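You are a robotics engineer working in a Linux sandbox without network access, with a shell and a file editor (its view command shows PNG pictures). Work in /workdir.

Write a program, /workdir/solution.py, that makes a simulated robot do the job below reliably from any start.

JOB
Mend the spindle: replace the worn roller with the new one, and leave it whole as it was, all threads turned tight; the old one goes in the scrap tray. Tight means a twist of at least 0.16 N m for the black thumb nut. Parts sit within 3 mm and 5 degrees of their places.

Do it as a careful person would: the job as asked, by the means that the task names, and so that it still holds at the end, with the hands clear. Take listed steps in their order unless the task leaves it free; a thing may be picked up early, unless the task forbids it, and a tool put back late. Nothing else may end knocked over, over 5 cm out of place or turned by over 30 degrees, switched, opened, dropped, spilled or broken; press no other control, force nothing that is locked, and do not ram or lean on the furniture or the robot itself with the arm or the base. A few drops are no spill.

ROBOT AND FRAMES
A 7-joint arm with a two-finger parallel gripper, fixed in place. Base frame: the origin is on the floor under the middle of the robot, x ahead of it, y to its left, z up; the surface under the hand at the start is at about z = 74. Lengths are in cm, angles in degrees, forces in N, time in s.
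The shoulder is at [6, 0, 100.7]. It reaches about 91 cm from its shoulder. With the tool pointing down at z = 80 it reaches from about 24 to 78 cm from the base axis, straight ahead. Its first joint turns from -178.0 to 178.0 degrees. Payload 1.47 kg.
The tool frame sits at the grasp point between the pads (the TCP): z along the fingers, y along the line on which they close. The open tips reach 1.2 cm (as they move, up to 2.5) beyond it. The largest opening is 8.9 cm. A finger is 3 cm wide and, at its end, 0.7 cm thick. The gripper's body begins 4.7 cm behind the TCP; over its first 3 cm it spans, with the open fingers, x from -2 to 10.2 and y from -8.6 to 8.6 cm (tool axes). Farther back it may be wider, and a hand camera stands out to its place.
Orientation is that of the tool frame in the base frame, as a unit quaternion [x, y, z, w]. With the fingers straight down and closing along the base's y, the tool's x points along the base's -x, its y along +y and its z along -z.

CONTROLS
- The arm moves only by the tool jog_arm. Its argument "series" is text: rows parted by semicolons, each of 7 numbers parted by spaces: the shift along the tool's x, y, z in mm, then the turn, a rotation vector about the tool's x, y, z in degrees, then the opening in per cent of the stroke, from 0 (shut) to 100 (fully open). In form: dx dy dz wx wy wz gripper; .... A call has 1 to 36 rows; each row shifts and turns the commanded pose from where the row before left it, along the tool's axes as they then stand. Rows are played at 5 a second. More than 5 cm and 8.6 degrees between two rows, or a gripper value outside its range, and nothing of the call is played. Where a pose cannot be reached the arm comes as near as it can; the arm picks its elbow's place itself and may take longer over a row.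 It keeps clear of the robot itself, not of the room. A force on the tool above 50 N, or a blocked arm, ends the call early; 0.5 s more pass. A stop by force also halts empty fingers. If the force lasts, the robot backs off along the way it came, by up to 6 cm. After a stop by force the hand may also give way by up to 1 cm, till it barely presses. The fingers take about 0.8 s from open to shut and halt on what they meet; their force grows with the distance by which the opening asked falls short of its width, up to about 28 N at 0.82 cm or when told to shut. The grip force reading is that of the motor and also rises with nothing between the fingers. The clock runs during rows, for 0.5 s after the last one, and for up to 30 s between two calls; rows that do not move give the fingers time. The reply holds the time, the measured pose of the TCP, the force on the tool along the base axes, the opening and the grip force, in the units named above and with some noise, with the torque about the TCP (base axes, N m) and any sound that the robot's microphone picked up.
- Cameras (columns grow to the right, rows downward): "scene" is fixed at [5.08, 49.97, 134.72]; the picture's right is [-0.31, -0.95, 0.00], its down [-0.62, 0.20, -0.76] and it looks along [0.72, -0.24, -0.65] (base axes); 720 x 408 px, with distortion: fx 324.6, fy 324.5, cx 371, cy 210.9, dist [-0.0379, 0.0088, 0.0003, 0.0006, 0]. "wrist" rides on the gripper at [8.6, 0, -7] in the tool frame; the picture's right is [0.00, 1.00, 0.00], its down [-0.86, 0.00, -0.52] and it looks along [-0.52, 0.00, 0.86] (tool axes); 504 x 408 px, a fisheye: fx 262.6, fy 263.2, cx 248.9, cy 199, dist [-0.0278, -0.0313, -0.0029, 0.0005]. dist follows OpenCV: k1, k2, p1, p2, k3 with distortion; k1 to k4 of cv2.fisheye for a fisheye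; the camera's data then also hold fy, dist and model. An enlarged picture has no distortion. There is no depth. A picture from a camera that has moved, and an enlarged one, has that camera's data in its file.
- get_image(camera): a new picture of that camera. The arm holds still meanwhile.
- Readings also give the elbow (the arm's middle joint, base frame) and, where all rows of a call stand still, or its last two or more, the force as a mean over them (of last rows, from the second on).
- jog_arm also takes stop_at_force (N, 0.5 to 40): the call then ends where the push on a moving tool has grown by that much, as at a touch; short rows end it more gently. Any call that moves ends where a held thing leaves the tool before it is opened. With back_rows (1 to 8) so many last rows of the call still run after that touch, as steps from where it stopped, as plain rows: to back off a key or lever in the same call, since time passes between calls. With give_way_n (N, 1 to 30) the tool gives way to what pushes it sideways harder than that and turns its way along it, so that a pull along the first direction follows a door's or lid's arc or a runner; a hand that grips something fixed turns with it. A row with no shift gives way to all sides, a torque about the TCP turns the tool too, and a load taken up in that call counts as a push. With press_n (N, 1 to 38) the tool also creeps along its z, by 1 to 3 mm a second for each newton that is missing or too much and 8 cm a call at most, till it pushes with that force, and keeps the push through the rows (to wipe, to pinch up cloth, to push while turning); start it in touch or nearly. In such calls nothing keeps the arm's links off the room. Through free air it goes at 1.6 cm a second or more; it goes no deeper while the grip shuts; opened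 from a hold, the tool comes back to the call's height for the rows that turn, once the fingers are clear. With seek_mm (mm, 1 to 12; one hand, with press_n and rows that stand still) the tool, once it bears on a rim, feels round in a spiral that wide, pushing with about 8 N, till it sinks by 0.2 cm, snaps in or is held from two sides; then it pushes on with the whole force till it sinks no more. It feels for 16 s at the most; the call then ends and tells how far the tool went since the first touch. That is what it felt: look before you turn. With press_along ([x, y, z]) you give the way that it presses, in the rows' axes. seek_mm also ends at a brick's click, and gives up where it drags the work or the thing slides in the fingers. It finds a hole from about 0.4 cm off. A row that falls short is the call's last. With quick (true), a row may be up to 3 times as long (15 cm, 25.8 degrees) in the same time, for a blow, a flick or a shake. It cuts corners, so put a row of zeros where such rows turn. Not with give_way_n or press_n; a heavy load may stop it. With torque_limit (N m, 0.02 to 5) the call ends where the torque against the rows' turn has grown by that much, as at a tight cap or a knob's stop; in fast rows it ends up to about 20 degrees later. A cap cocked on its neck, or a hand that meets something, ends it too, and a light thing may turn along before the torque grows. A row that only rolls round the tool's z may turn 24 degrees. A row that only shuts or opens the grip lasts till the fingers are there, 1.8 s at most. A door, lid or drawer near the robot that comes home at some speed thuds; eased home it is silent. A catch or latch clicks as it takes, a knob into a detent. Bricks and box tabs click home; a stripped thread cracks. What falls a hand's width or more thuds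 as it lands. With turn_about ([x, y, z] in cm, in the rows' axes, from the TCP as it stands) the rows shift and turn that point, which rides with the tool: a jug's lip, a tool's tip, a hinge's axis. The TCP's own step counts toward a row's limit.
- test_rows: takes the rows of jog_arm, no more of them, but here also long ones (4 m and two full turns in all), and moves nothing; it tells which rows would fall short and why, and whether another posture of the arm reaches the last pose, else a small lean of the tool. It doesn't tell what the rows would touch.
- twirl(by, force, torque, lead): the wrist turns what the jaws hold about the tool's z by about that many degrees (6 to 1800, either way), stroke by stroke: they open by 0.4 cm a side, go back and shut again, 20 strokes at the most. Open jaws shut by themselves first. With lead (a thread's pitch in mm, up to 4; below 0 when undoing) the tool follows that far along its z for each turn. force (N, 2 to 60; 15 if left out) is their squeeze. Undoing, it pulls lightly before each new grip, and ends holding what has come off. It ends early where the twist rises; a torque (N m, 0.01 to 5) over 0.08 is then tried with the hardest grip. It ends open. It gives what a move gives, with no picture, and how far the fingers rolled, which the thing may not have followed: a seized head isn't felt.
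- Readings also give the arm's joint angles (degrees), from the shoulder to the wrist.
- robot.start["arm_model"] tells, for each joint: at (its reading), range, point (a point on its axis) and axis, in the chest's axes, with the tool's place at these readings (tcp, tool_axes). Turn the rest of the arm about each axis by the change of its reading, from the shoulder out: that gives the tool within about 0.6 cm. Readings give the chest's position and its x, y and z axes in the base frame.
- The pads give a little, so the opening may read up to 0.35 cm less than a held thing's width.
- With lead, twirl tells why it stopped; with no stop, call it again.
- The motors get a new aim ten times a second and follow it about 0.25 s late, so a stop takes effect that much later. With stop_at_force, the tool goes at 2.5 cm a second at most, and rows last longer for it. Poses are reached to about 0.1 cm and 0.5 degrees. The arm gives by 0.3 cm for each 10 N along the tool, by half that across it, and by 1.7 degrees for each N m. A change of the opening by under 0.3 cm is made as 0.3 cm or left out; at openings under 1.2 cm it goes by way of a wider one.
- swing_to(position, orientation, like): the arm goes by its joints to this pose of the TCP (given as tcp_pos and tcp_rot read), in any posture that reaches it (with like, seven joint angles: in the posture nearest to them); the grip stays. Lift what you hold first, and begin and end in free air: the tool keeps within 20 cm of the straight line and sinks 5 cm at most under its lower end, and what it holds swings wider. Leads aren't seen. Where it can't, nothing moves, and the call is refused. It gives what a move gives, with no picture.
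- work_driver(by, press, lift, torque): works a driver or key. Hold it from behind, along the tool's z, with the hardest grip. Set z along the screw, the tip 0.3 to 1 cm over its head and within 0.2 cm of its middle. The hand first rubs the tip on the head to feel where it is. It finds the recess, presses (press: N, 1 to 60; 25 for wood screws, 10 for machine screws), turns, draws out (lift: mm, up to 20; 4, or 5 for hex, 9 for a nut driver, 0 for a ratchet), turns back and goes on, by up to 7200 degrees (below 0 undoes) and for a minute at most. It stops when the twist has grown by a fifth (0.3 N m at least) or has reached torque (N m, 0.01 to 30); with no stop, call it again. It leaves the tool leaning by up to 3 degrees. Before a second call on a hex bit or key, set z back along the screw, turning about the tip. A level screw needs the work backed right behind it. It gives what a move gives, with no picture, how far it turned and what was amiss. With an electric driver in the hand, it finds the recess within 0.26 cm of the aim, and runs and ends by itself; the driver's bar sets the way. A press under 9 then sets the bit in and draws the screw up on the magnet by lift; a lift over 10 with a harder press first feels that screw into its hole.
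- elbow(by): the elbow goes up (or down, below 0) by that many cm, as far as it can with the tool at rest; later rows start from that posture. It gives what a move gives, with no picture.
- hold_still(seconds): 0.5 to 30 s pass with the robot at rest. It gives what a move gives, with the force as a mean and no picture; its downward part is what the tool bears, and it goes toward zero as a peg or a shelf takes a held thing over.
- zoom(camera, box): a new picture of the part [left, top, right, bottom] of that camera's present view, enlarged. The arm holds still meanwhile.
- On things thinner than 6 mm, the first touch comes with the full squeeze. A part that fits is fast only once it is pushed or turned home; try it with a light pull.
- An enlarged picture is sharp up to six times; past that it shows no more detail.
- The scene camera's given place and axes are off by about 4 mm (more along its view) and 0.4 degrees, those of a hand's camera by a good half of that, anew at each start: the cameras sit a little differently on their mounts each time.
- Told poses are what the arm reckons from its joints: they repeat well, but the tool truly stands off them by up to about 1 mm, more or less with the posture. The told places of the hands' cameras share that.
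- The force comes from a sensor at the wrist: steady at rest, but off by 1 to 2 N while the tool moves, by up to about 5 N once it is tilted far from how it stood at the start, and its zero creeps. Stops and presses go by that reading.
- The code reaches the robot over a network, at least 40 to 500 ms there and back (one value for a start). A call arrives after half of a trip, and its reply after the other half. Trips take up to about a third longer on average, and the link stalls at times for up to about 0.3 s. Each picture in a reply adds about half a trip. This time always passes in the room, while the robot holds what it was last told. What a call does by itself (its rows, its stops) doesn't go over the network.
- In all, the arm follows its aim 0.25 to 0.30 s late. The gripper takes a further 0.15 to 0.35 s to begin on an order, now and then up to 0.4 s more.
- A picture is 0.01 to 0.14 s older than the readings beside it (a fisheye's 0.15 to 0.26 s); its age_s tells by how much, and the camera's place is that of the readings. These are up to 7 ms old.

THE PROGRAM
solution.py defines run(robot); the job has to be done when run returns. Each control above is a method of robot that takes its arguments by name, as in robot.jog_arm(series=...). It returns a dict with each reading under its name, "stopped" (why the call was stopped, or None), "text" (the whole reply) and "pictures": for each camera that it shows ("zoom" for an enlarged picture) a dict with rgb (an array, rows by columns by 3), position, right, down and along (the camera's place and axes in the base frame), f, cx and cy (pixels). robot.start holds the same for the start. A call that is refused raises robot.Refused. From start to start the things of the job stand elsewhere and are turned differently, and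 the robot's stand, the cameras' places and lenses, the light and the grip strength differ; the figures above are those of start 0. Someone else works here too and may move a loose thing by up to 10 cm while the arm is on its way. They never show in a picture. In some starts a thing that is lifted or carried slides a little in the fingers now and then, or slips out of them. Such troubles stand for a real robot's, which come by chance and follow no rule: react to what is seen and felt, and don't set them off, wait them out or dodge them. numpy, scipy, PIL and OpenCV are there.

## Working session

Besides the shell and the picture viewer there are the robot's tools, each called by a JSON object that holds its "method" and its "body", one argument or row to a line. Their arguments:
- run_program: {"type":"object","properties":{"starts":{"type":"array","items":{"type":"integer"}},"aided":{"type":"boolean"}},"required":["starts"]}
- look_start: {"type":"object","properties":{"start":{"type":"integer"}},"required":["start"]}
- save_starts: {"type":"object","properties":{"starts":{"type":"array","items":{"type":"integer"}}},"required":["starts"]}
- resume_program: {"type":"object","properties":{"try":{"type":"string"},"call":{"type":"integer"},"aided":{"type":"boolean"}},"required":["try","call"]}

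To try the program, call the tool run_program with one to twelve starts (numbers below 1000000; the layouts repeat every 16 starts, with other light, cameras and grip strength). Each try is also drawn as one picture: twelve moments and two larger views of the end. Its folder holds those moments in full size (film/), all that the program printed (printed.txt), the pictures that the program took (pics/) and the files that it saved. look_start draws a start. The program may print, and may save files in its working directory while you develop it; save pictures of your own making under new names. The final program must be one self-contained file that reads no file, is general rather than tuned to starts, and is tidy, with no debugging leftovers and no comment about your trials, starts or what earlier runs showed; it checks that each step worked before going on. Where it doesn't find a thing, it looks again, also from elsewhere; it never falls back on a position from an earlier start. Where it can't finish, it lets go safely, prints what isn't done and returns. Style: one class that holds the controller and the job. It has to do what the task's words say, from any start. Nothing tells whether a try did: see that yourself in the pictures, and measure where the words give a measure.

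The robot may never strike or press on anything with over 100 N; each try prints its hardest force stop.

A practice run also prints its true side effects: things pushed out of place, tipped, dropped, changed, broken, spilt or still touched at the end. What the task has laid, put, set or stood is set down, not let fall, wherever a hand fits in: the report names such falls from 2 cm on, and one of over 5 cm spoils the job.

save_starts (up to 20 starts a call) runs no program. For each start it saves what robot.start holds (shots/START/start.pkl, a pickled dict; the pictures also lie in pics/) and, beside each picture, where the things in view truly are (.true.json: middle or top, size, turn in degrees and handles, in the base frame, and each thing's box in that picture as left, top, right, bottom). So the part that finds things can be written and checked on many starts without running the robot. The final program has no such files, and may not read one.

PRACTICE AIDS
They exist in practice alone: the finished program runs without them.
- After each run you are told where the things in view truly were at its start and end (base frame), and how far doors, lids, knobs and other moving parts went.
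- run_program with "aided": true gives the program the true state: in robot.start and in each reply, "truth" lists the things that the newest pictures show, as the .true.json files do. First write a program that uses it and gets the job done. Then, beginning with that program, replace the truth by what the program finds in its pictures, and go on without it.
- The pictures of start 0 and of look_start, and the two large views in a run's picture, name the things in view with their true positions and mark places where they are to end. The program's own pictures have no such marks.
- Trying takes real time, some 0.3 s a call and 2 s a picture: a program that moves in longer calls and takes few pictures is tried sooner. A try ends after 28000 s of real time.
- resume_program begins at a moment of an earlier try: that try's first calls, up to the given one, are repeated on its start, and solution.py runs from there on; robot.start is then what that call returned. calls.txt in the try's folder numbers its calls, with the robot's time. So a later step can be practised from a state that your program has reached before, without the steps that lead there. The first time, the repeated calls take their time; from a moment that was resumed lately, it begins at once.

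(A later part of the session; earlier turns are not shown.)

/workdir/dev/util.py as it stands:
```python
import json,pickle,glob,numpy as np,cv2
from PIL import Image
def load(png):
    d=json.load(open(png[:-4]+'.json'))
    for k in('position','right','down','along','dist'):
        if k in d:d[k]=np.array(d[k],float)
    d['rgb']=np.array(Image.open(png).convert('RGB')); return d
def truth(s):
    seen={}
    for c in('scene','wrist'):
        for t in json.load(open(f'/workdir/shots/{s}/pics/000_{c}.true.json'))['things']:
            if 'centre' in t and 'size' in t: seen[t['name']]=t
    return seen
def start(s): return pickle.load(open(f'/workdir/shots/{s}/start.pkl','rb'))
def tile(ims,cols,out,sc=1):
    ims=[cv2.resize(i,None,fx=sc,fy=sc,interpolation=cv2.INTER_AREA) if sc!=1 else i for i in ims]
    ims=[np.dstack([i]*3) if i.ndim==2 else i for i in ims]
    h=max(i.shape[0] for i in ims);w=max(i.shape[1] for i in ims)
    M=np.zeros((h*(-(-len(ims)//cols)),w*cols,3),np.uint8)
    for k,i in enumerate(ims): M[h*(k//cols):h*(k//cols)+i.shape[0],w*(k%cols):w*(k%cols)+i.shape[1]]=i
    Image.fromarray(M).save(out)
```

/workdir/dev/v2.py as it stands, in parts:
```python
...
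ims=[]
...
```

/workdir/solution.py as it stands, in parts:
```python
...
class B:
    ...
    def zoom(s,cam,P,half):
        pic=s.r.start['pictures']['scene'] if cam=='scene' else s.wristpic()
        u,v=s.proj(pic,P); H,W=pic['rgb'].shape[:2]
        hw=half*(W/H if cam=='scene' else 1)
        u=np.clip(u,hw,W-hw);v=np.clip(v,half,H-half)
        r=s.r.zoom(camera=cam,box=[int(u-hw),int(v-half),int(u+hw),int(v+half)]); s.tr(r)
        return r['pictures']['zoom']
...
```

View /workdir/pics/a.png

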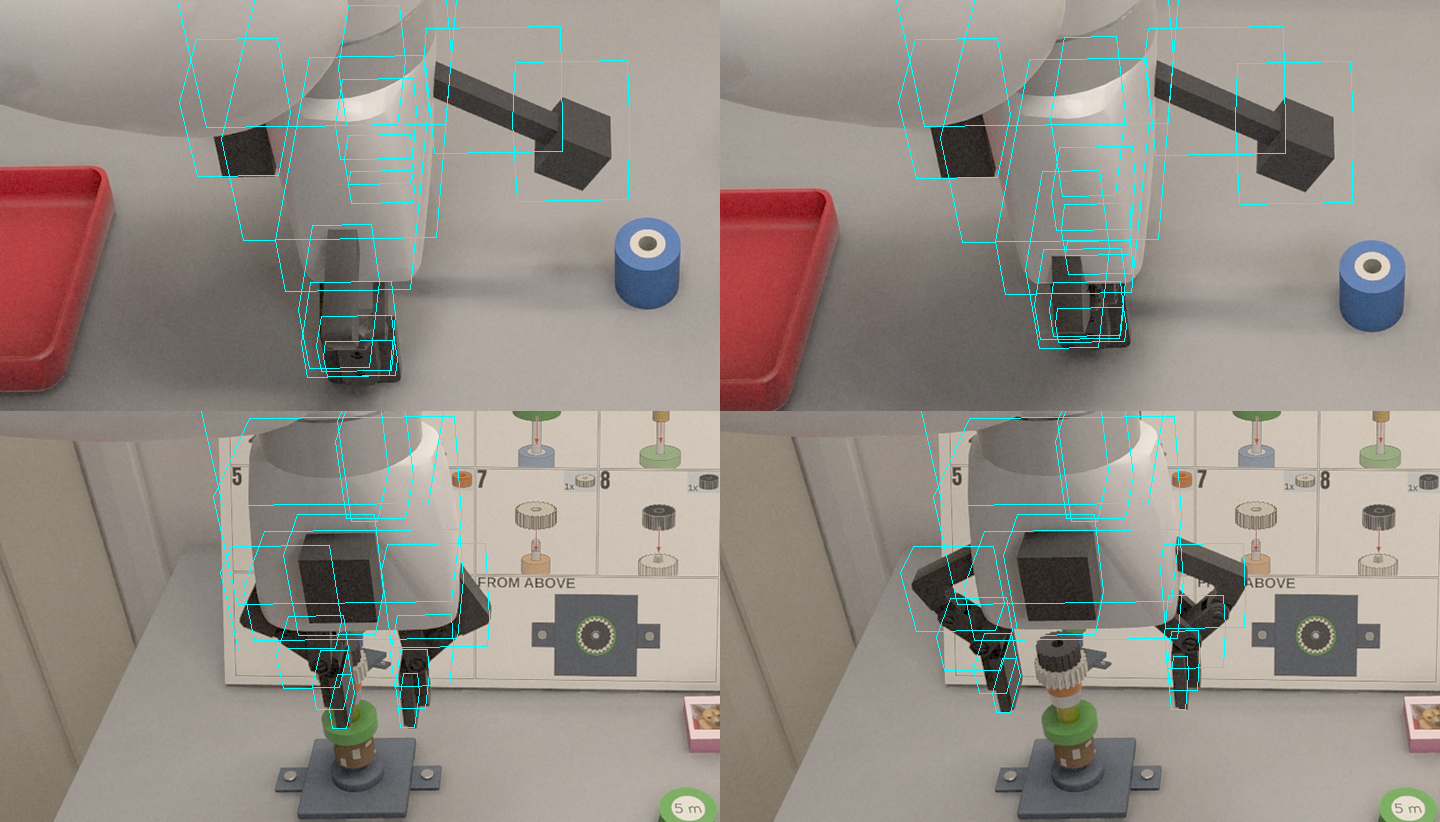

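```bash
cd /workdir/dev; cat > v3.py <<'E'
from util import *
import time
def project(view, points):
    d = points - view['position']
    x, y, z = d @ view['right'], d @ view['down'], d @ view['along']
    r = np.hypot(x, y) + 1e-9
    if view.get('model') == 'fisheye':
        t = np.arctan2(r, z)
        scale = np.where(t < 1.1, t * np.polyval([*view['dist'][::-1], 1], t * t) / r, 1e3)
    else:
        z = np.maximum(z, 1e-3)
        k = view.get('dist', (0, 0))
        rr = np.minimum((r / z) ** 2, 4.0)
        scale = (1 + k[0] * rr + k[1] * rr * rr) / z
    return np.stack([view['cx'] + view['f'] * x * scale, view['cy'] + view.get('fy', view['f']) * y * scale], -1)
def sample(image, uv):
    flat = np.clip(uv, -9, 9999).astype(np.float32).reshape(-1, uv.shape[-2], 2)
    out = np.concatenate([cv2.remap(image, flat[i:i + 30000], None, cv2.INTER_LINEAR) for i in range(0, len(flat), 30000)])
    return out.reshape(uv.shape[:-1] + image.shape[2:])
def ring(r,z,n):
    a=np.linspace(0,2*np.pi,n,endpoint=False); return np.column_stack([r*np.cos(a),r*np.sin(a),np.full(n,z)])
def ramp(v,a,b): return np.clip((v-a)/(b-a),0,1)
def votes(view,xy,table=74):
    img=np.log(view['rgb'].astype(np.float32)+8)
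    base=np.column_stack([xy,np.full(len(xy),table)])[:,None]
    see=lambda pts: sample(img,project(view,base+pts))
    green=lambda c: ramp(np.minimum(c[...,1]-c[...,0],c[...,1]-c[...,2]),.12,.3)
    wheel=green(see(np.vstack([ring(1.5,6.5,10),ring(1.8,6.0,10)]))).mean(1)
    keep=wheel>.25; base=base[keep]; out=np.zeros(len(xy))
    if not keep.any(): return out
    around=see(ring(8.5,0,16)); ref=np.percentile(around.mean(2),65,axis=1)[:,None]
    nut=see(ring(.8,12.9,8)); plate=see(ring(3.3,.6,16))
    nutd=(ramp(ref-nut.mean(2),.4,.8)*(nut.min(2)>1)).mean(1)
    tone=np.median(around[...,2]-around[...,0],axis=1)[:,None]
    pl=(ramp(ref-plate.mean(2),.1,.4)*ramp(plate[...,2]-plate[...,0]-tone,.05,.2)).mean(1)
    out[keep]=wheel[keep]*nutd*pl
    return out
g=np.arange(-90,90,.5); xy=np.stack(np.meshgrid(g,g),-1).reshape(-1,2); r=np.hypot(*xy.T); xy=xy[(r>25)&(r<90)&(xy[:,0]>-10)]
for s in range(32):
    d=start(s); T=np.array(truth(s)['black thumb nut']['centre'][:2]); o=''
    t=time.time()
    for c in('scene','wrist'):
        v=votes(d['pictures'][c],xy); i=v.argmax(); e=np.linalg.norm(xy-T,axis=1)
        o+=f' {c} best {v[i]:.2f} err {e[i]:5.1f} near {v[e<2].max():.2f} other {v[e>4].max():.2f} |'
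    print(s,o,'%.1f'%(time.time()-t))
E
python3 v3.py
```

```text
0  scene best 0.60 err   0.1 near 0.60 other 0.00 | wrist best 0.60 err   0.6 near 0.60 other 0.00 | 1.0
1  scene best 0.49 err   1.1 near 0.49 other 0.00 | wrist best 0.20 err   0.2 near 0.20 other 0.00 | 0.3
2  scene best 0.51 err   0.8 near 0.51 other 0.08 | wrist best 0.67 err   0.2 near 0.67 other 0.00 | 0.3
3  scene best 0.65 err   0.5 near 0.65 other 0.01 | wrist best 0.60 err   0.5 near 0.60 other 0.01 | 0.3
4  scene best 0.60 err   0.5 near 0.60 other 0.03 | wrist best 0.00 err 124.8 near 0.00 other 0.00 | 0.2
5  scene best 0.67 err   0.9 near 0.67 other 0.00 | wrist best 0.64 err   0.4 near 0.64 other 0.00 | 0.4
6  scene best 0.65 err   0.5 near 0.65 other 0.02 | wrist best 0.65 err   0.2 near 0.65 other 0.00 | 0.2
7  scene best 0.69 err   1.1 near 0.69 other 0.09 | wrist best 0.60 err   1.1 near 0.60 other 0.00 | 0.6
8  scene best 0.46 err   1.4 near 0.46 other 0.00 | wrist best 0.00 err  23.3 near 0.00 other 0.00 | 0.3
9  scene best 0.65 err   0.6 near 0.65 other 0.00 | wrist best 0.65 err   0.6 near 0.65 other 0.00 | 0.3
10  scene best 0.49 err   2.1 near 0.48 other 0.06 | wrist best 0.48 err   1.1 near 0.48 other 0.00 | 0.3
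11  scene best 0.61 err   2.1 near 0.53 other 0.12 | wrist best 0.00 err 130.2 near 0.00 other 0.00 | 0.2
12  scene best 0.72 err   0.9 near 0.72 other 0.02 | wrist best 0.15 err   0.2 near 0.15 other 0.00 | 0.2
13  scene best 0.69 err   1.9 near 0.69 other 0.15 | wrist best 0.55 err   0.1 near 0.55 other 0.00 | 0.3
14  scene best 0.65 err   0.9 near 0.65 other 0.01 | wrist best 0.63 err   0.3 near 0.63 other 0.02 | 0.6
15  scene best 0.58 err   0.6 near 0.58 other 0.00 | wrist best 0.64 err   0.6 near 0.64 other 0.00 | 0.2
16  scene best 0.63 err   0.6 near 0.63 other 0.02 | wrist best 0.33 err   1.1 near 0.33 other 0.00 | 0.3
17  scene best 0.63 err   0.6 near 0.63 other 0.04 | wrist best 0.40 err   0.7 near 0.40 other 0.02 | 0.2
18  scene best 0.52 err   0.3 near 0.52 other 0.03 | wrist best 0.65 err   1.1 near 0.65 other 0.00 | 0.2
19  scene best 0.63 err   1.4 near 0.63 other 0.01 | wrist best 0.64 err   1.0 near 0.64 other 0.05 | 0.2
20  scene best 0.47 err   0.3 near 0.47 other 0.00 | wrist best 0.66 err   0.5 near 0.66 other 0.00 | 0.2
21  scene best 0.70 err   1.3 near 0.70 other 0.00 | wrist best 0.67 err   0.7 near 0.67 other 0.00 | 0.2
22  scene best 0.78 err   0.9 near 0.78 other 0.06 | wrist best 0.66 err   0.2 near 0.66 other 0.00 | 0.3
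23  scene best 0.63 err   0.5 near 0.63 other 0.00 | wrist best 0.67 err   0.0 near 0.67 other 0.00 | 0.2
24  scene best 0.65 err   0.6 near 0.65 other 0.00 | wrist best 0.41 err   0.6 near 0.41 other 0.00 | 0.2
25  scene best 0.70 err   2.0 near 0.70 other 0.03 | wrist best 0.53 err   0.8 near 0.53 other 0.00 | 0.3
26  scene best 0.53 err   0.6 near 0.53 other 0.06 | wrist best 0.00 err 121.6 near 0.00 other 0.00 | 0.2
27  scene best 0.64 err   0.2 near 0.64 other 0.00 | wrist best 0.59 err   0.2 near 0.59 other 0.00 | 0.2
28  scene best 0.62 err   0.2 near 0.62 other 0.01 | wrist best 0.59 err   0.6 near 0.59 other 0.00 | 0.3
29  scene best 0.60 err   0.9 near 0.60 other 0.01 | wrist best 0.50 err   0.6 near 0.50 other 0.02 | 0.2
30  scene best 0.48 err   1.5 near 0.48 other 0.11 | wrist best 0.03 err  15.9 near 0.00 other 0.03 | 0.2
31  scene best 0.46 err   0.6 near 0.46 other 0.00 | wrist best 0.55 err   0.2 near 0.55 other 0.00 | 0.3
```

```bash
cd /workdir/dev; cat > main.py <<'E'
"""Mends the feed spindle: takes it apart, swaps the roller and builds it up again.

Lengths are in cm and angles in degrees. A hand pose is a TCP position with a heading (the
side that the camera is on) and a tilt (the fingers lean toward the heading, camera on top).
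"""
import itertools
from collections import namedtuple

import cv2
import numpy as np
from scipy import ndimage, optimize
from scipy.spatial.transform import Rotation

# seat: height of the underside over the bench when assembled; rings: radii of the edges on a
# face; band: radius at which a face shows its colour; tilt: how the hand holds it on the rod.
Part = namedtuple("Part", "name radius height seat rings band colour tilt")
NUT = Part("thumb nut", 1.5, 1.4, 12.0, (1.5, 1.4, 0.43), 0.9, "black", 0)
GEAR = Part("drive gear", 1.8, 1.2, 10.7, (1.8, 1.6, 0.43), 1.1, "white", 0)
COLLAR = Part("collar", 1.25, 1.2, 9.5, (1.25, 0.43), 0.85, "orange", 0)
BEARING = Part("ball bearing", 1.1, 1.1, 8.4, (1.1, 0.91, 0.63, 0.43), 0.77, "red", 0)
SLEEVE = Part("brass sleeve", 0.8, 1.8, 6.6, (0.8, 0.43), 0.62, "brass", 0)
WHEEL = Part("guide wheel", 2.0, 1.0, 5.6, (2.0, 0.43), 1.3, "green", 0)
WORN = Part("worn roller", 1.5, 2.8, 2.8, (1.5, 0.8, 0.43), 1.15, "brown", 30)
NEW = WORN._replace(name="new roller", colour="blue")
SPACERS = (WHEEL, SLEEVE, BEARING, COLLAR, GEAR)

Sighting = namedtuple("Sighting", "centre axis edges colour")

BENCH = 74.0
ROD_TOP = 12.6
STACK_TOP = NUT.seat + NUT.height
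PITCH_MM = 1.25
STROKE = 8.89
UP = np.array([0.0, 0.0, 1.0])
CAMERA_AT = np.array([8.6, 0.0, -7.0])
CAMERA_AXES = np.array([[0.0, -0.856, -0.517], [1.0, 0.0, 0.0], [0.0, -0.517, 0.856]])
CELL = 0.25
MAP_HALF = 42.0


def unit(v):
    return v / (np.linalg.norm(v) + 1e-12)


def ramp(v, low, high):
    return np.clip((v - low) / (high - low), 0, 1)


def wrap(angle):
    return (angle + 180) % 360 - 180


def level(heading):
    return np.array([np.cos(np.radians(heading)), np.sin(np.radians(heading)), 0.0])


def ring(radius, z, count):
    return np.array([radius * level(a) + z * UP for a in np.arange(count) * 360 / count])


def turn(rotvec_degrees):
    return Rotation.from_rotvec(rotvec_degrees, degrees=True).as_matrix()


def rotvec(matrix):
    return Rotation.from_matrix(matrix).as_rotvec(degrees=True)


def attitude(heading, tilt=0.0):
    x = level(heading)
    return np.column_stack([x, np.cross(-UP, x), -UP]) @ turn([0, tilt, 0])


def tip_depth(gap):
    """How far the finger tips reach beyond the TCP at an opening."""
    return np.interp(gap, [0, 1.6, 2.2, 3, 4, 5.3, 8.9], [2.47, 2.55, 2.55, 2.5, 2.42, 2.25, 1.23])


def project(view, points):
    d = points - view["position"]
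    x, y, z = d @ view["right"], d @ view["down"], d @ view["along"]
    r = np.hypot(x, y) + 1e-9
    if view.get("model") == "fisheye":
        t = np.arctan2(r, z)
        scale = np.where(t < 1.1, t * np.polyval([*view["dist"][::-1], 1], t * t), 9.0) / r
    else:
        z = np.maximum(z, 1e-3)
        k = view.get("dist", (0, 0))
        rr = np.minimum((r / z) ** 2, 4.0)
        scale = (1 + k[0] * rr + k[1] * rr * rr) / z
    return np.stack([view["cx"] + view["f"] * x * scale,
                     view["cy"] + view.get("fy", view["f"]) * y * scale], -1)


def sample(image, pixels):
    """Bilinear look-up at pixels of any shape (..., n, 2); zero outside the image."""
    flat = np.clip(pixels, -9, 9999).astype(np.float32).reshape(-1, pixels.shape[-2], 2)
    out = [cv2.remap(image, flat[i:i + 30000], None, cv2.INTER_LINEAR) for i in range(0, len(flat), 30000)]
    return np.concatenate(out).reshape(pixels.shape[:-1] + image.shape[2:])


def log_image(view):
    return np.log(view["rgb"].astype(np.float32) + 8)


def gradient_tensor(image, blur):
    """Products of the colour gradients, scaled so that a step edge gives its height."""
    smooth = cv2.GaussianBlur(image, (0, 0), blur)
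    gx, gy = (cv2.Sobel(smooth, cv2.CV_32F, *order, scale=blur * 0.31) for order in ((1, 0), (0, 1)))
    return np.dstack([(gx * gx).mean(2), (gx * gy).mean(2), (gy * gy).mean(2)])


def outline(part, axis, eye):
    """Points and tangents of a part's visible edges, about its centre, for an eye at that offset."""
    axis = axis if axis @ eye >= 0 else -axis
    across = eye - axis * (axis @ eye) + 1e-6
    u, half = unit(across), axis * part.height / 2
    w = np.cross(axis, u)
    c, s, _ = ring(1, 0, 48).T[..., None]
    radial, tangent = c * u + s * w, c * w - s * u
    near = radial @ eye > part.radius
    edges = [(part.radius * radial[near] - half, tangent[near])]
    if axis @ eye > part.height / 2:
        edges += [(r * radial + half, tangent) for r in part.rings]
    else:
        edges.append((part.radius * radial[near] + half, tangent[near]))
    graze = part.radius / np.linalg.norm(across)
    if graze < 0.7:
        along = np.linspace(-0.8, 0.8, int(8 * part.height))[:, None] * half
        for side in (-1, 1):
            flank = part.radius * (graze * u + side * np.sqrt(1 - graze ** 2) * w)
            edges.append((flank + along, np.tile(axis, (len(along), 1))))
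    return np.vstack([e[0] for e in edges]), np.vstack([e[1] for e in edges])


def edge_match(view, tensor, part, centres, axis, soft):
    """How well the picture's edges follow a part's outline (0 to 1), for each of the centres."""
    middle = centres.mean(0)
    points, tangents = outline(part, axis, view["position"] - middle)
    t = project(view, middle + points + 0.01 * tangents) - project(view, middle + points)
    tx, ty = (t / (np.linalg.norm(t, axis=1, keepdims=True) + 1e-9)).T
    j = sample(tensor, project(view, centres[:, None] + points))
    lengthwise = np.abs(j[..., 0] * tx * tx + 2 * j[..., 1] * tx * ty + j[..., 2] * ty * ty)
    crosswise = np.abs(j[..., 0] + j[..., 2] - lengthwise)
    strength = np.maximum(np.sqrt(crosswise) - np.sqrt(lengthwise), 0)
    return (strength / (strength + soft)).mean(1)


def fit_part(view, part, centre, shifts, span, axes=(UP,), loose=(), swivels=()):
    """Finds a part within span of centre along two shifts, with its axis among the given ones.

    The result is then refined along the shifts and the loose directions, and about the swivels.
    Returns the centre, the axis and the edge match.
    """
    image = log_image(view)
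    pixels_per_cm = view["f"] / ((centre - view["position"]) @ view["along"])
    step = max(0.06, span / 22)
    coarse = gradient_tensor(image, max(1.0, 0.75 * step * pixels_per_cm))
    ticks = np.arange(-span, span + step / 2, step)
    centres = centre + np.array(list(itertools.product(ticks, ticks))) @ np.array(shifts)
    scores = np.array([edge_match(view, coarse, part, centres, axis, 0.08) for axis in axes])
    best_axis, best_centre = np.unravel_index(scores.argmax(), scores.shape)
    directions = np.array([*shifts, *loose])
    count = len(directions)

    def pose(x):
        swivel = 20 * x[count:] @ np.array(swivels).reshape(-1, 3)
        return centres[best_centre] + x[:count] @ directions, turn(swivel) @ axes[best_axis]

    def mismatch(x, tensor, soft):
        at, axis = pose(x)
        return -edge_match(view, tensor, part, at[None], axis, soft)[0]

    x = np.zeros(count + len(swivels))
    for blur in (0.04, 0.016):
        tensor = gradient_tensor(image, max(1.0, blur * pixels_per_cm))
        simplex = x + np.vstack([0 * x, 1.5 * blur * np.eye(len(x))])
        x = optimize.minimize(mismatch, x, (tensor, 0.15), "Nelder-Mead",
                              options={"initial_simplex": simplex, "xatol": 2e-3, "fatol": 1e-4}).x
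    return (*pose(x), -mismatch(x, tensor, 0.05))
E
cat > v4.py <<'E'
from util import *
from main import *
import time
def draw(view,part,c,a):
    im=(255*(view['rgb']/255.)**.6).astype(np.uint8)
    pts,_=outline(part,a,view['position']-c)
    for u in project(view,c+pts): cv2.circle(im,tuple(int(round(v)) for v in u),2,(0,255,255),-1)
    return im
if __name__=='__main__':
  R='/workdir/runs/006_start3/pics/'; ims=[]; XY=np.eye(3)[:2]
  for f,part,P in (('030',NUT,(50.0,-31,74.7)),('047',GEAR,(50.02,-36.02,74.6)),('063',COLLAR,(50.07,-41,74.6)),('078',BEARING,(50.1,-46,74.55)),('094',SLEEVE,(58.1,-47,74.9)),('034',GEAR,(65,-35,85.3)),('117',WORN,(65,-35,78.2)),('066',BEARING,(65,-35,82.95)),('../../004_start3/pics/060',NUT,(65,-35,86.7))):
    v=load(R+f+'_zoom.png'); P=np.array(P); t=time.time()
    c,a,s=fit_part(v,part,P,XY,1.0,loose=[unit(P-v['position'])]); A=np.array([v['right'],v['down'],v['along']])
    print(f,part.name,'err',(c-P).round(3),'cam',(A@(c-P)).round(3),'%.2f'%s,'%.1fs'%(time.time()-t)); ims.append(draw(v,part,c,a))
  for f,part in (('023',NUT),('040',GEAR),('056',COLLAR),('072',BEARING),('087',SLEEVE),('105',WHEEL)):
    v=load(R+f+'_zoom.png'); A=np.column_stack([v['right'],v['down'],v['along']]); T=A@CAMERA_AXES.T; p=v['position']-T@CAMERA_AT
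    v['position']=v['position']+A@[0,-.08,.42]
    P=p+T@[0,0,tip_depth(2*part.radius)+.2-part.height/2]; t=time.time()
    c,a,s=fit_part(v,part,P,[T[:,0],T[:,2]],.7,axes=[turn(T[:,1]*k)@UP for k in range(-15,16,5)],loose=[T[:,1]],swivels=[T[:,1]])
    print(f,part.name,'tool err',(T.T@(c-P)).round(3),(T.T@a).round(3),'%.2f'%s,'%.1fs'%(time.time()-t)); ims.append(draw(v,part,c,a))
  tile(ims,5,'/workdir/pics/a.png',.6)
E
python3 v4.py
```

```text
030 thumb nut err [-0.021 -0.535  0.45 ] cam [ 0.023 -0.225 -0.662] 0.60 0.5s
047 drive gear err [ 0.02  -0.539  0.452] cam [-0.017 -0.229 -0.665] 0.52 0.3s
063 collar err [ 0.032 -0.514  0.438] cam [-0.029 -0.215 -0.64 ] 0.87 0.3s
078 ball bearing err [-0.057 -0.432  0.446] cam [ 0.057 -0.14  -0.605] 0.81 0.3s
094 brass sleeve err [ 0.001 -0.48   0.398] cam [ 0.    -0.206 -0.589] 0.85 0.3s
034 drive gear err [ 0.434 -0.256  0.415] cam [ 0.006 -0.217 -0.615] 0.29 0.3s
117 worn roller err [ 0.243 -0.078  0.714] cam [-0.056 -0.238 -0.719] 0.68 0.3s
066 ball bearing err [ 0.468 -0.227  0.433] cam [-0.038 -0.22  -0.639] 0.68 0.3s
../../004_start3/pics/060 thumb nut err [ 0.452 -0.235  0.363] cam [-0.022 -0.247 -0.574] 0.62 0.2s
023 thumb nut tool err [ 0.431 -0.027  0.057] [-0.001 -0.003 -1.   ] 0.57 0.3s
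040 drive gear tool err [ 0.355 -0.023  0.095] [ 0.011 -0.001 -1.   ] 0.45 0.3s
056 collar tool err [ 0.413 -0.027  0.029] [ 0.003 -0.001 -1.   ] 0.83 0.3s
072 ball bearing tool err [ 0.406 -0.027  0.023] [ 0.     0.001 -1.   ] 0.82 0.3s
087 brass sleeve tool err [ 0.356 -0.028  0.044] [ 0.002 -0.001 -1.   ] 0.85 0.3s
105 guide wheel tool err [ 0.435 -0.035 -0.016] [-0.003 -0.001 -1.   ] 0.77 0.3s
```

View /workdir/pics/a.png

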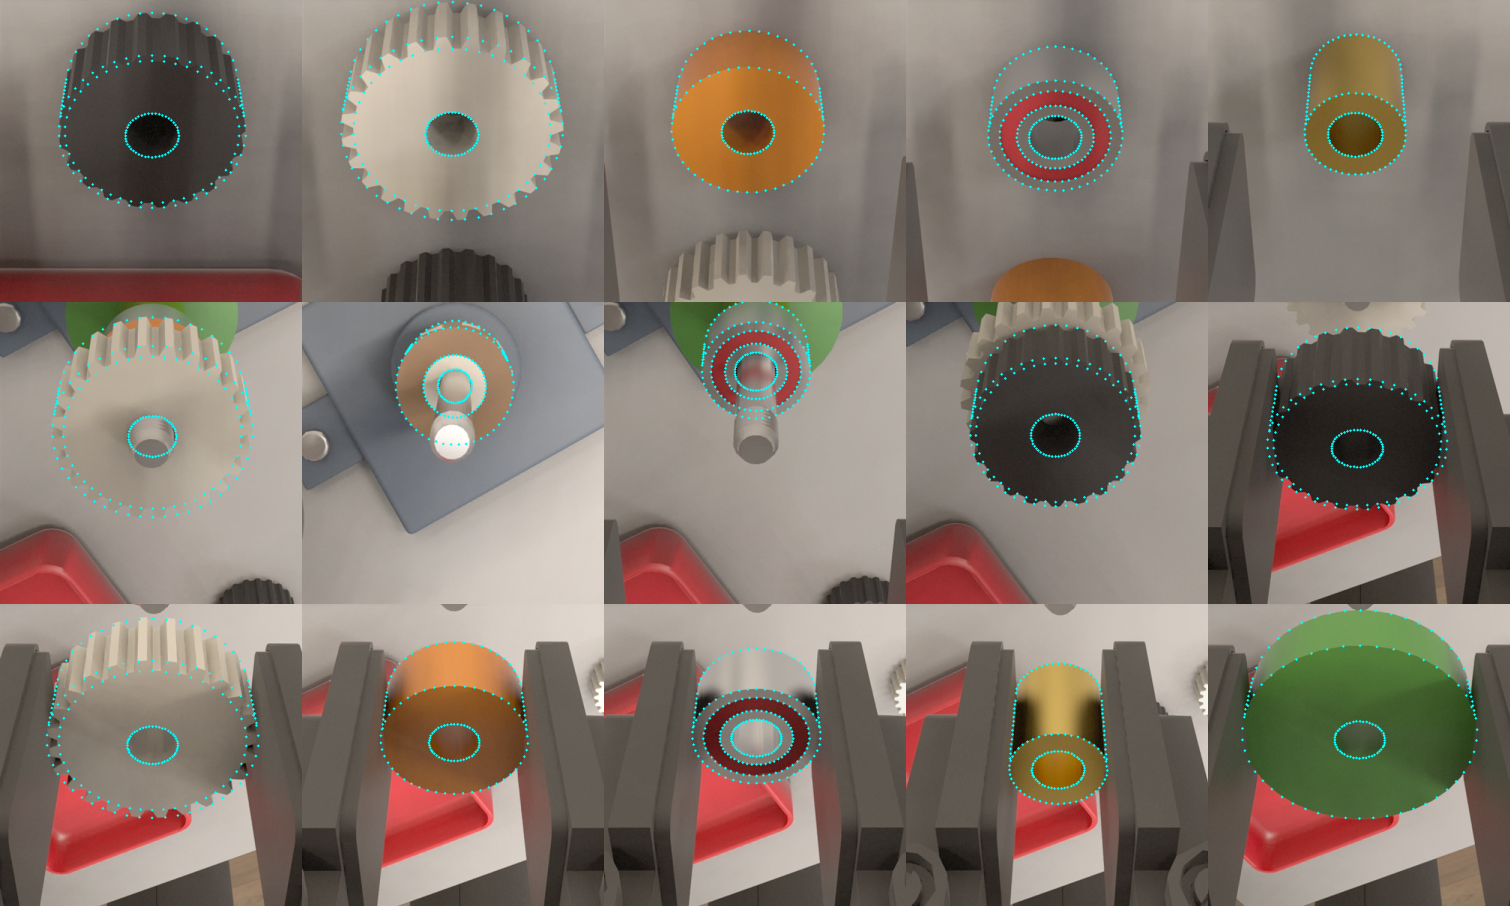

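```bash
cd /workdir/dev; cp main.py head.py; cat > body.py <<'E'


def colour_share(colour, tones, bench):
    """How far log colours are of a named colour (0 to 1), with the bench's tone taken as grey."""
    r, g, b = np.moveaxis(tones - bench, -1, 0)
    red, blue, light = r - g, b - g, (r + g + b) / 3
    grey = ramp(np.hypot(red, blue), 0.45, 0.3)
    return {
        "black": lambda: ramp(light, -0.6, -0.9) * grey,
        "white": lambda: ramp(light, -0.6, -0.4) * grey,
        "green": lambda: ramp(-red, 0.15, 0.3) * ramp(-blue, 0.15, 0.3),
        "blue": lambda: ramp(-red, 0.15, 0.3) * ramp(blue, 0.2, 0.35),
        "red": lambda: ramp(red, 0.3, 0.55) * ramp(-blue / np.maximum(red, 0.1), 0.45, 0.25),
        "orange": lambda: ramp(red, 0.28, 0.4) * ramp(-blue, 0.3, 0.55),
        "brass": lambda: ramp(red, 0.42, 0.3) * ramp(red, -0.1, 0.0) * ramp(-blue, 0.3, 0.5),
        "brown": lambda: ramp(red, 0.12, 0.22) * ramp(-blue, 0.1, 0.2) * ramp(-blue, 0.9, 0.65),
    }[colour]()


def spindle_votes(view, feet):
    """How much the picture looks as if the assembled spindle stood at each of the feet."""
    image = log_image(view)

    def tones(at, points):
        return sample(image, project(view, at[:, None] + points))

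    wheel_points = np.vstack([ring(1.5, WHEEL.seat + 0.9, 10), ring(1.8, WHEEL.seat + 0.4, 10)])
    votes = colour_share("green", tones(feet, wheel_points), 0).mean(1)
    likely = votes > 0.25
    if likely.any():
        around, plate, nut = (tones(feet[likely], points) for points in
                              (ring(8.5, 0, 16), ring(3.3, 0.6, 16), ring(0.8, STACK_TOP - 0.5, 8)))
        light = np.percentile(around.mean(2), 65, axis=1)[:, None]
        tint = np.median(around[..., 2] - around[..., 0], axis=1)[:, None]
        dark_nut = ramp(light - nut.mean(2), 0.4, 0.8) * (nut.min(2) > 1)
        blue_plate = ramp(light - plate.mean(2), 0.1, 0.4) * ramp(plate[..., 2] - plate[..., 0] - tint, 0.05, 0.2)
        votes[likely] *= dark_nut.mean(1) * blue_plate.mean(1)
    return votes * likely


def hand_points(gap):
    """Points on the hand, in the tool frame, at an opening."""
    tip, inner = tip_depth(gap), gap / 2
    boxes = [(-2.6, 2.6, -5.2, 5.2, -8, -4.7), (-3.9, 3.9, -5.2, 5.2, -14, -8), (-4.6, 4.6, -4.6, 4.6, -28, -14),
             (7, 11.5, -1.7, 1.7, -11, -6), (3.5, 9, -0.7, 0.7, -14, -8), (-6.4, -3, -1.8, 1.8, -12.5, -8)]
    for side in (-1, 1):
        boxes += [(-1.5, 1.5, side * inner, side * outer, back, front) for outer, back, front in (
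            (inner + 0.8, tip - 1.4, tip), (inner + 1.5, tip - 3.2, tip - 1.4),
            (inner + 3.0, tip - 5.5, tip - 3.2), (5.6 + 0.34 * gap, -8, tip - 5.5))]
    points = []
    for box in boxes:
        ticks = [np.linspace(a, b, int(abs(b - a) / (0.6 if box[5] > -4 else 1.5)) + 2)
                 for a, b in zip(box[::2], box[1::2])]
        points.append(np.stack(np.meshgrid(*ticks), -1).reshape(-1, 3))
    return np.vstack(points)


def grip_position(part, foot, heading, tilt):
    """The TCP position at which the fingers hold a part standing at foot, clear of its support."""
    crossing = np.array([-0.7 * np.clip(tilt / 15, -1, 1), 0, tip_depth(2 * part.radius)])
    rise = 0.2 + 0.8 * abs(np.sin(np.radians(tilt)))
    return foot + rise * UP - attitude(heading, tilt) @ crossing


def open_gap(part):
    return 2 * part.radius + 1.4


class SpindleJob:
    """The arm's controller and the repair. A step that goes amiss raises RuntimeError."""

    def __init__(self, robot):
        self.robot = robot
        self.lens = robot.start["pictures"]["wrist"]
        self.mount = np.zeros(6)
        self.read(robot.start)
        self.aim_at_reading()
        self.opening = min(self.gap, STROKE)
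        model = robot.start["arm_model"]
        joints = np.array(model["point"])
        self.shoulder = np.array(robot.start["chest position"]) + joints[0]
        upper, fore, _, self.wrist_offset = np.linalg.norm(np.diff(joints[[1, 3, 4, 5, 6]], axis=0), axis=1)
        self.arm_length = upper + fore
        self.hand_length = np.linalg.norm(model["tcp"] - joints[6])
        self.bench = BENCH
        self.foot = None
        self.held = None
        self.on_rod = [WORN, *SPACERS, NUT]
        self.laid = {}

    # ------------------------------------------------------------------ moving

    def read(self, reply):
        self.tcp = np.array(reply["tcp_pos"], float)
        self.axes = Rotation.from_quat(reply["tcp_rot"]).as_matrix()
        self.joints = np.array(reply["joint angles"], float)
        self.force = np.array(reply.get("mean force", reply["force"]), float)
        self.twist = reply["torque"][2]
        self.gap = reply["finger_gap"]
        return reply["stopped"]

    def aim_at_reading(self):
        self.aim, self.aim_axes = self.tcp.copy(), self.axes.copy()

    def bearing(self, point):
        return np.degrees(np.arctan2(point[1] - self.shoulder[1], point[0] - self.shoulder[0]))

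    def stance(self):
        """The commanded heading, unwrapped as the wrist is wound, and the commanded tilt."""
        x, y = self.aim_axes[:, 0], self.aim_axes[:, 1]
        wound = self.bearing(self.tcp) - self.joints[6] - self.joints[4] * np.cos(np.radians(self.joints[5]))
        return wound + wrap(np.degrees(np.arctan2(y[0], -y[1])) - wound), np.degrees(np.arcsin(x[2]))

    def play(self, poses, **options):
        """Runs one row for each (position, axes). Returns why the arm stopped early, or None."""
        for first in range(0, len(poses), 36):
            start, start_axes, rows = self.aim, self.aim_axes, []
            for position, axes in poses[first:first + 36]:
                rows.append([*(10 * (position - self.aim) @ self.aim_axes), *rotvec(self.aim_axes.T @ axes),
                             100 * self.opening / STROKE])
                self.aim, self.aim_axes = position, axes
            series = "; ".join(" ".join(f"{v:.3f}" for v in row) for row in rows)
            stopped = self.read(self.robot.jog_arm(series=series, **options))
            if stopped:
                if "as far along" in stopped and np.allclose(start_axes, self.aim_axes, atol=1e-4):
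                    way = unit(self.aim - start)
                    self.aim = start + way * ((self.tcp - start) @ way)
                else:
                    self.aim_at_reading()
                return stopped
        return None

    def rest(self, rows=3, **options):
        return self.play([(self.aim, self.aim_axes)] * rows, **options)

    def set_gap(self, gap):
        self.opening = min(gap, STROKE)
        self.rest(1)
        self.rest(2)

    def travel(self, *stances, speed=4.5):
        """Eases through free air to each (position, heading, tilt) in turn, and comes to rest."""
        last = np.array([*self.aim, *self.stance()])
        lean = rotvec(attitude(*last[3:]).T @ self.aim_axes)
        poses = []
        for position, heading, tilt in stances:
            goal = np.array([*position, heading, tilt])
            way = goal - last
            size = max(np.linalg.norm(way[:3]) / speed, (np.linalg.norm(way[3:]) + np.linalg.norm(lean)) / 8)
            count = int(1.6 * size) + 1
            for share in (1 - np.cos(np.pi * np.arange(1, count + 1) / count)) / 2:
                at = last + share * way
                poses.append((at[:3], attitude(*at[3:]) @ turn((1 - share) * lean)))
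            last, lean = goal, 0 * lean
        stopped = self.play(poses + poses[-1:] * 3)
        self.check_hold()
        if stopped:
            raise RuntimeError(f"a move ended early ({stopped})")

    def settle(self, position, heading, tilt, tolerance=0.05):
        """Goes a short way to a pose and trims the command until the reading agrees with it."""
        for attempt in range(3):
            if np.linalg.norm(self.aim - position) > 0.005 or attempt:
                self.travel((position, heading, tilt), speed=2)
            askew = np.linalg.norm(rotvec(self.axes.T @ attitude(heading, tilt)))
            if np.linalg.norm(self.tcp - position) < tolerance and askew < 0.5:
                break
            if attempt < 2:
                self.aim_at_reading()

    def safe_above(self, position):
        return np.array([*position[:2], max(position[2], self.bench + 18)])

    def fly(self, position, heading, tilt):
        """Goes up to the height that clears the spindle, across and down to a pose."""
        legs = [(self.safe_above(position), heading, tilt), (position, heading, tilt)]
        if self.aim[2] < self.bench + 17.5:
            legs.insert(0, (self.safe_above(self.aim), *self.stance()))
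        self.travel(*legs, speed=3 if self.held else 4.5)

    def creep(self, *legs, force=4.0):
        """Moves straight up or down through (height, step) legs. Tells whether it met something."""
        heights = [self.aim[2]]
        for height, step in legs:
            count = int(np.ceil(abs(height - heights[-1]) / step))
            heights += list(np.linspace(heights[-1], height, count + 1)[1:])
        poses = [(np.array([*self.aim[:2], z]), self.aim_axes) for z in heights[1:] + heights[-1:]]
        stopped = self.play(poses, stop_at_force=force)
        self.check_hold()
        return stopped is not None

    def check_hold(self):
        if self.held and abs(self.gap - 2 * self.held.radius + 0.05) > 0.4:
            part, self.held = self.held, None
            raise RuntimeError(f"the {part.name} is not in the fingers")

    def take_hold(self, part):
        self.set_gap(0)
        self.held = part
        self.check_hold()

    def let_go(self):
        part, self.held = self.held, None
        self.set_gap(open_gap(part))

    def wrist_for(self, position, axes):
        """Where the wrist joint stands when the arm stretches toward a tool pose."""
        z = axes[:, 2]
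        flange = position - self.hand_length * z
        back = self.shoulder - flange
        return flange + self.wrist_offset * unit(back - z * (back @ z))

    def reaches(self, position, axes, spare=0.5):
        stretch = np.linalg.norm(self.wrist_for(position, axes) - self.shoulder)
        return stretch < self.arm_length - spare and np.hypot(*position[:2]) > 28

    # ------------------------------------------------------------------ seeing

    def remount(self, view, mount=None):
        """A wrist picture with the camera's measured offset from its given place applied."""
        mount = self.mount if mount is None else mount
        axes = np.column_stack([view["right"], view["down"], view["along"]])
        right, down, along = (axes @ turn(mount[3:])).T
        return {**view, "position": view["position"] + axes @ mount[:3], "right": right, "down": down, "along": along}

    def wide_view(self):
        return self.remount(self.robot.get_image(camera="wrist")["pictures"]["wrist"])

    def close_view(self, centre, radius):
        """An enlarged wrist picture of a ball about centre."""
        right, down, along = (self.axes @ CAMERA_AXES).T
        view = self.remount({**self.lens, "position": self.tcp + self.axes @ CAMERA_AT,
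                             "right": right, "down": down, "along": along})
        height, width = view["rgb"].shape[:2]
        half = np.clip(view["f"] * radius / np.linalg.norm(centre - view["position"]), 42, 130)
        u, v = np.clip(project(view, centre), half, [width - half, height - half])
        box = [int(u - half), int(v - half), int(u + half), int(v + half)]
        return self.remount(self.robot.zoom(camera="wrist", box=box)["pictures"]["zoom"])

    def sight(self, view, part, centre, shifts, span, **freedom):
        centre, axis, edges = fit_part(view, part, centre, shifts, span, **freedom)
        eye = view["position"] - centre
        face = axis if axis @ eye > 0 else -axis
        u = unit(np.cross(face, eye))
        c, s, _ = ring(part.band, 0, 24).T[..., None]
        band = centre + face * part.height / 2 + c * u + s * np.cross(face, u)
        tones = sample(log_image(view), project(view, band))
        return Sighting(centre, axis, edges, colour_share(part.colour, tones, self.bench_tone).mean())

    def sight_upright(self, part, foot, span):
        """Looks for a part that stands within span of foot."""
        centre = foot + part.height / 2 * UP
        view = self.close_view(centre, np.hypot(part.radius, part.height / 2) + span + 0.3)
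        return self.sight(view, part, centre, np.eye(3)[:2], span, loose=[unit(centre - view["position"])])

    def sight_held(self):
        """Finds where the held part sits in the fingers."""
        part = self.held
        x, y, z = self.axes.T
        centre, axis = self.tcp + self.axes @ self.held_at, self.axes @ self.held_axis
        view = self.close_view(centre, np.hypot(part.radius, part.height / 2) + 1.0)
        axes = [turn(y * angle) @ axis for angle in range(-30, 31, 5)]
        return self.sight(view, part, centre, [x, z], 1.0, axes=axes, loose=[y], swivels=[y])

    @staticmethod
    def convincing(sighting):
        return sighting.edges > 0.25 and sighting.colour > 0.4

    # ------------------------------------------------------------------ the bench

    def find_spindle(self):
        """Finds the spindle roughly, then checks it from above; looks round where that fails."""
        ticks = np.arange(-90, 90, 0.5)
        feet = np.stack([*np.meshgrid(ticks, ticks), np.full((len(ticks),) * 2, self.bench)], -1).reshape(-1, 3)
        distance = np.hypot(feet[:, 0], feet[:, 1])
        feet = feet[(distance > 30) & (distance < 88) & (feet[:, 0] > -10)]
        views = list(self.robot.start["pictures"].values())
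        for heading in (0, 35, -35, 70, -70, None):
            votes = sum(spindle_votes(view, feet) for view in views)
            if votes.max() > 0.2:
                self.foot = feet[votes.argmax()]
                heading_there = self.bearing(self.foot)
                self.swing(self.lookout(0), heading_there, 15)
                near = feet[np.linalg.norm(feet - self.foot, axis=1) < 6]
                votes = spindle_votes(self.wide_view(), near)
                if votes.max() > 0.2:
                    self.foot = np.average(near, 0, np.maximum(votes - 0.8 * votes.max(), 0))
                    return
                feet = feet[np.linalg.norm(feet - self.foot, axis=1) > 3]
            if heading is not None:
                self.swing(self.shoulder + 34 * level(heading) + 10 * UP, heading, 35)
                views = [self.wide_view(), self.robot.get_image(camera="scene")["pictures"]["scene"]]
        raise RuntimeError("the spindle was not found")

    def swing(self, position, heading, tilt):
        axes = attitude(heading, tilt)
        self.read(self.robot.swing_to(position=position.tolist(), orientation=Rotation.from_matrix(axes).as_quat().tolist(),
                                      like=[float(self.bearing(position)), 10, 0, 90, 0, 60, 0]))
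        self.aim, self.aim_axes = position, axes
        self.rest()

    def lookout(self, sideways):
        heading = self.bearing(self.foot)
        return self.foot - 15 * level(heading) + sideways * level(heading + 90) + 31 * UP

    def survey(self):
        self.views = []
        self.opening = STROKE
        for sideways in (-10, 10):
            self.fly(self.lookout(sideways), self.bearing(self.foot), 15)
            self.views.append(self.wide_view())
        view = self.views[0]
        self.bench_tone = np.median(sample(log_image(view), project(view, self.foot + ring(8, 0, 60))), 0)

    def measure_spindle(self):
        """Feels the spindle's height, then finds its axis and the wrist camera's true place."""
        heading = self.bearing(self.foot)
        self.opening = STROKE
        self.fly(self.foot + 18.5 * UP, heading, 0)
        seen = self.sight_upright(NUT, self.foot + NUT.seat * UP, 1.8)
        if not self.convincing(seen):
            raise RuntimeError("the thumb nut was not seen on the spindle")
        self.foot = np.array([*seen.centre[:2], self.bench])
        sightings = []
        for roll in (-80, 80, 0):
            self.travel((self.foot + 18 * UP, heading + roll, 0))
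            sightings.append(self.nut_in_camera())
        top = self.fit_mount(sightings, self.bench + NUT.seat + NUT.height / 2, 1.0)
        self.foot = np.array([*top[:2], self.bench])
        self.bench = self.feel_top(top[2] + NUT.height / 2 + 1.0) - STACK_TOP
        self.foot = np.array([*top[:2], self.bench])
        self.set_gap(STROKE)
        self.travel((self.foot + 15 * UP, heading, 0))
        sightings.append(self.nut_in_camera())
        top = self.fit_mount(sightings, self.bench + NUT.seat + NUT.height / 2, 0.01)
        self.foot = np.array([*top[:2], self.bench])

    def nut_in_camera(self):
        """The camera's given pose, and the nut's centre in the camera's own axes."""
        centre = self.foot + (NUT.seat + NUT.height / 2) * UP
        view = self.close_view(centre, 2.8)
        seen = self.sight(view, NUT, centre, np.eye(3)[:2], 1.0, loose=[unit(centre - view["position"])])
        if not self.convincing(seen):
            raise RuntimeError("the thumb nut was not seen on the spindle")
        axes = np.column_stack([view["right"], view["down"], view["along"]])
        given = axes @ turn(self.mount[3:]).T
        return view["position"] - given @ self.mount[:3], given, (seen.centre - view["position"]) @ axes

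    def fit_mount(self, sightings, height, height_doubt):
        def residuals(x):
            out = [x[:3] / 0.4, x[3:6] / 0.3, [(x[8] - height) / height_doubt]]
            for position, axes, seen in sightings:
                miss = ((x[6:] - position) @ axes - x[:3]) @ turn(x[3:6]) - seen
                depth = miss @ unit(seen)
                out += [(miss - depth * unit(seen)) / 0.01, [depth / 0.06]]
            return np.concatenate(out)

        x = optimize.least_squares(residuals, [*self.mount, *self.foot[:2], height], loss="soft_l1", f_scale=2).x
        self.mount = x[:6]
        return x[6:]

    def feel_top(self, above):
        """The height of the nut's top, felt with shut fingers from a height above it."""
        self.opening = 0
        self.fly(self.foot + 18.5 * UP, self.bearing(self.foot), 0)
        self.rest()
        if not self.creep((above + tip_depth(0), 0.4), (above - 3 + tip_depth(0), 0.1), force=3):
            raise RuntimeError("the top of the spindle was not felt")
        top = self.tcp[2] - tip_depth(0)
        self.travel((self.aim + 2 * UP, *self.stance()))
        return top

    def run(self):
        self.find_spindle()
        self.survey()
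        self.measure_spindle()
E
cat > dbg.py <<'E'


np.set_printoptions(precision=3, suppress=True, linewidth=170)
class Dev(SpindleJob):
    def read(self, reply):
        self.t = reply['time_s']; self.reply = reply
        return super().read(reply)
    def sight(self, view, part, *a, **k):
        s = super().sight(view, part, *a, **k)
        print(f'  [{self.robot._n}] t{self.t:.0f} sight {part.name} c{s.centre} ax{s.axis} e{s.edges:.2f} col{s.colour:.2f}')
        return s
    def fit_mount(self, *a):
        r = super().fit_mount(*a); print('  mount', self.mount, 'nut', r); return r
def run(robot):
    j = Dev(robot); j.run(); print('foot', j.foot)
E
cat head.py body.py dbg.py > ../solution.py
```

```text
(no output)
```

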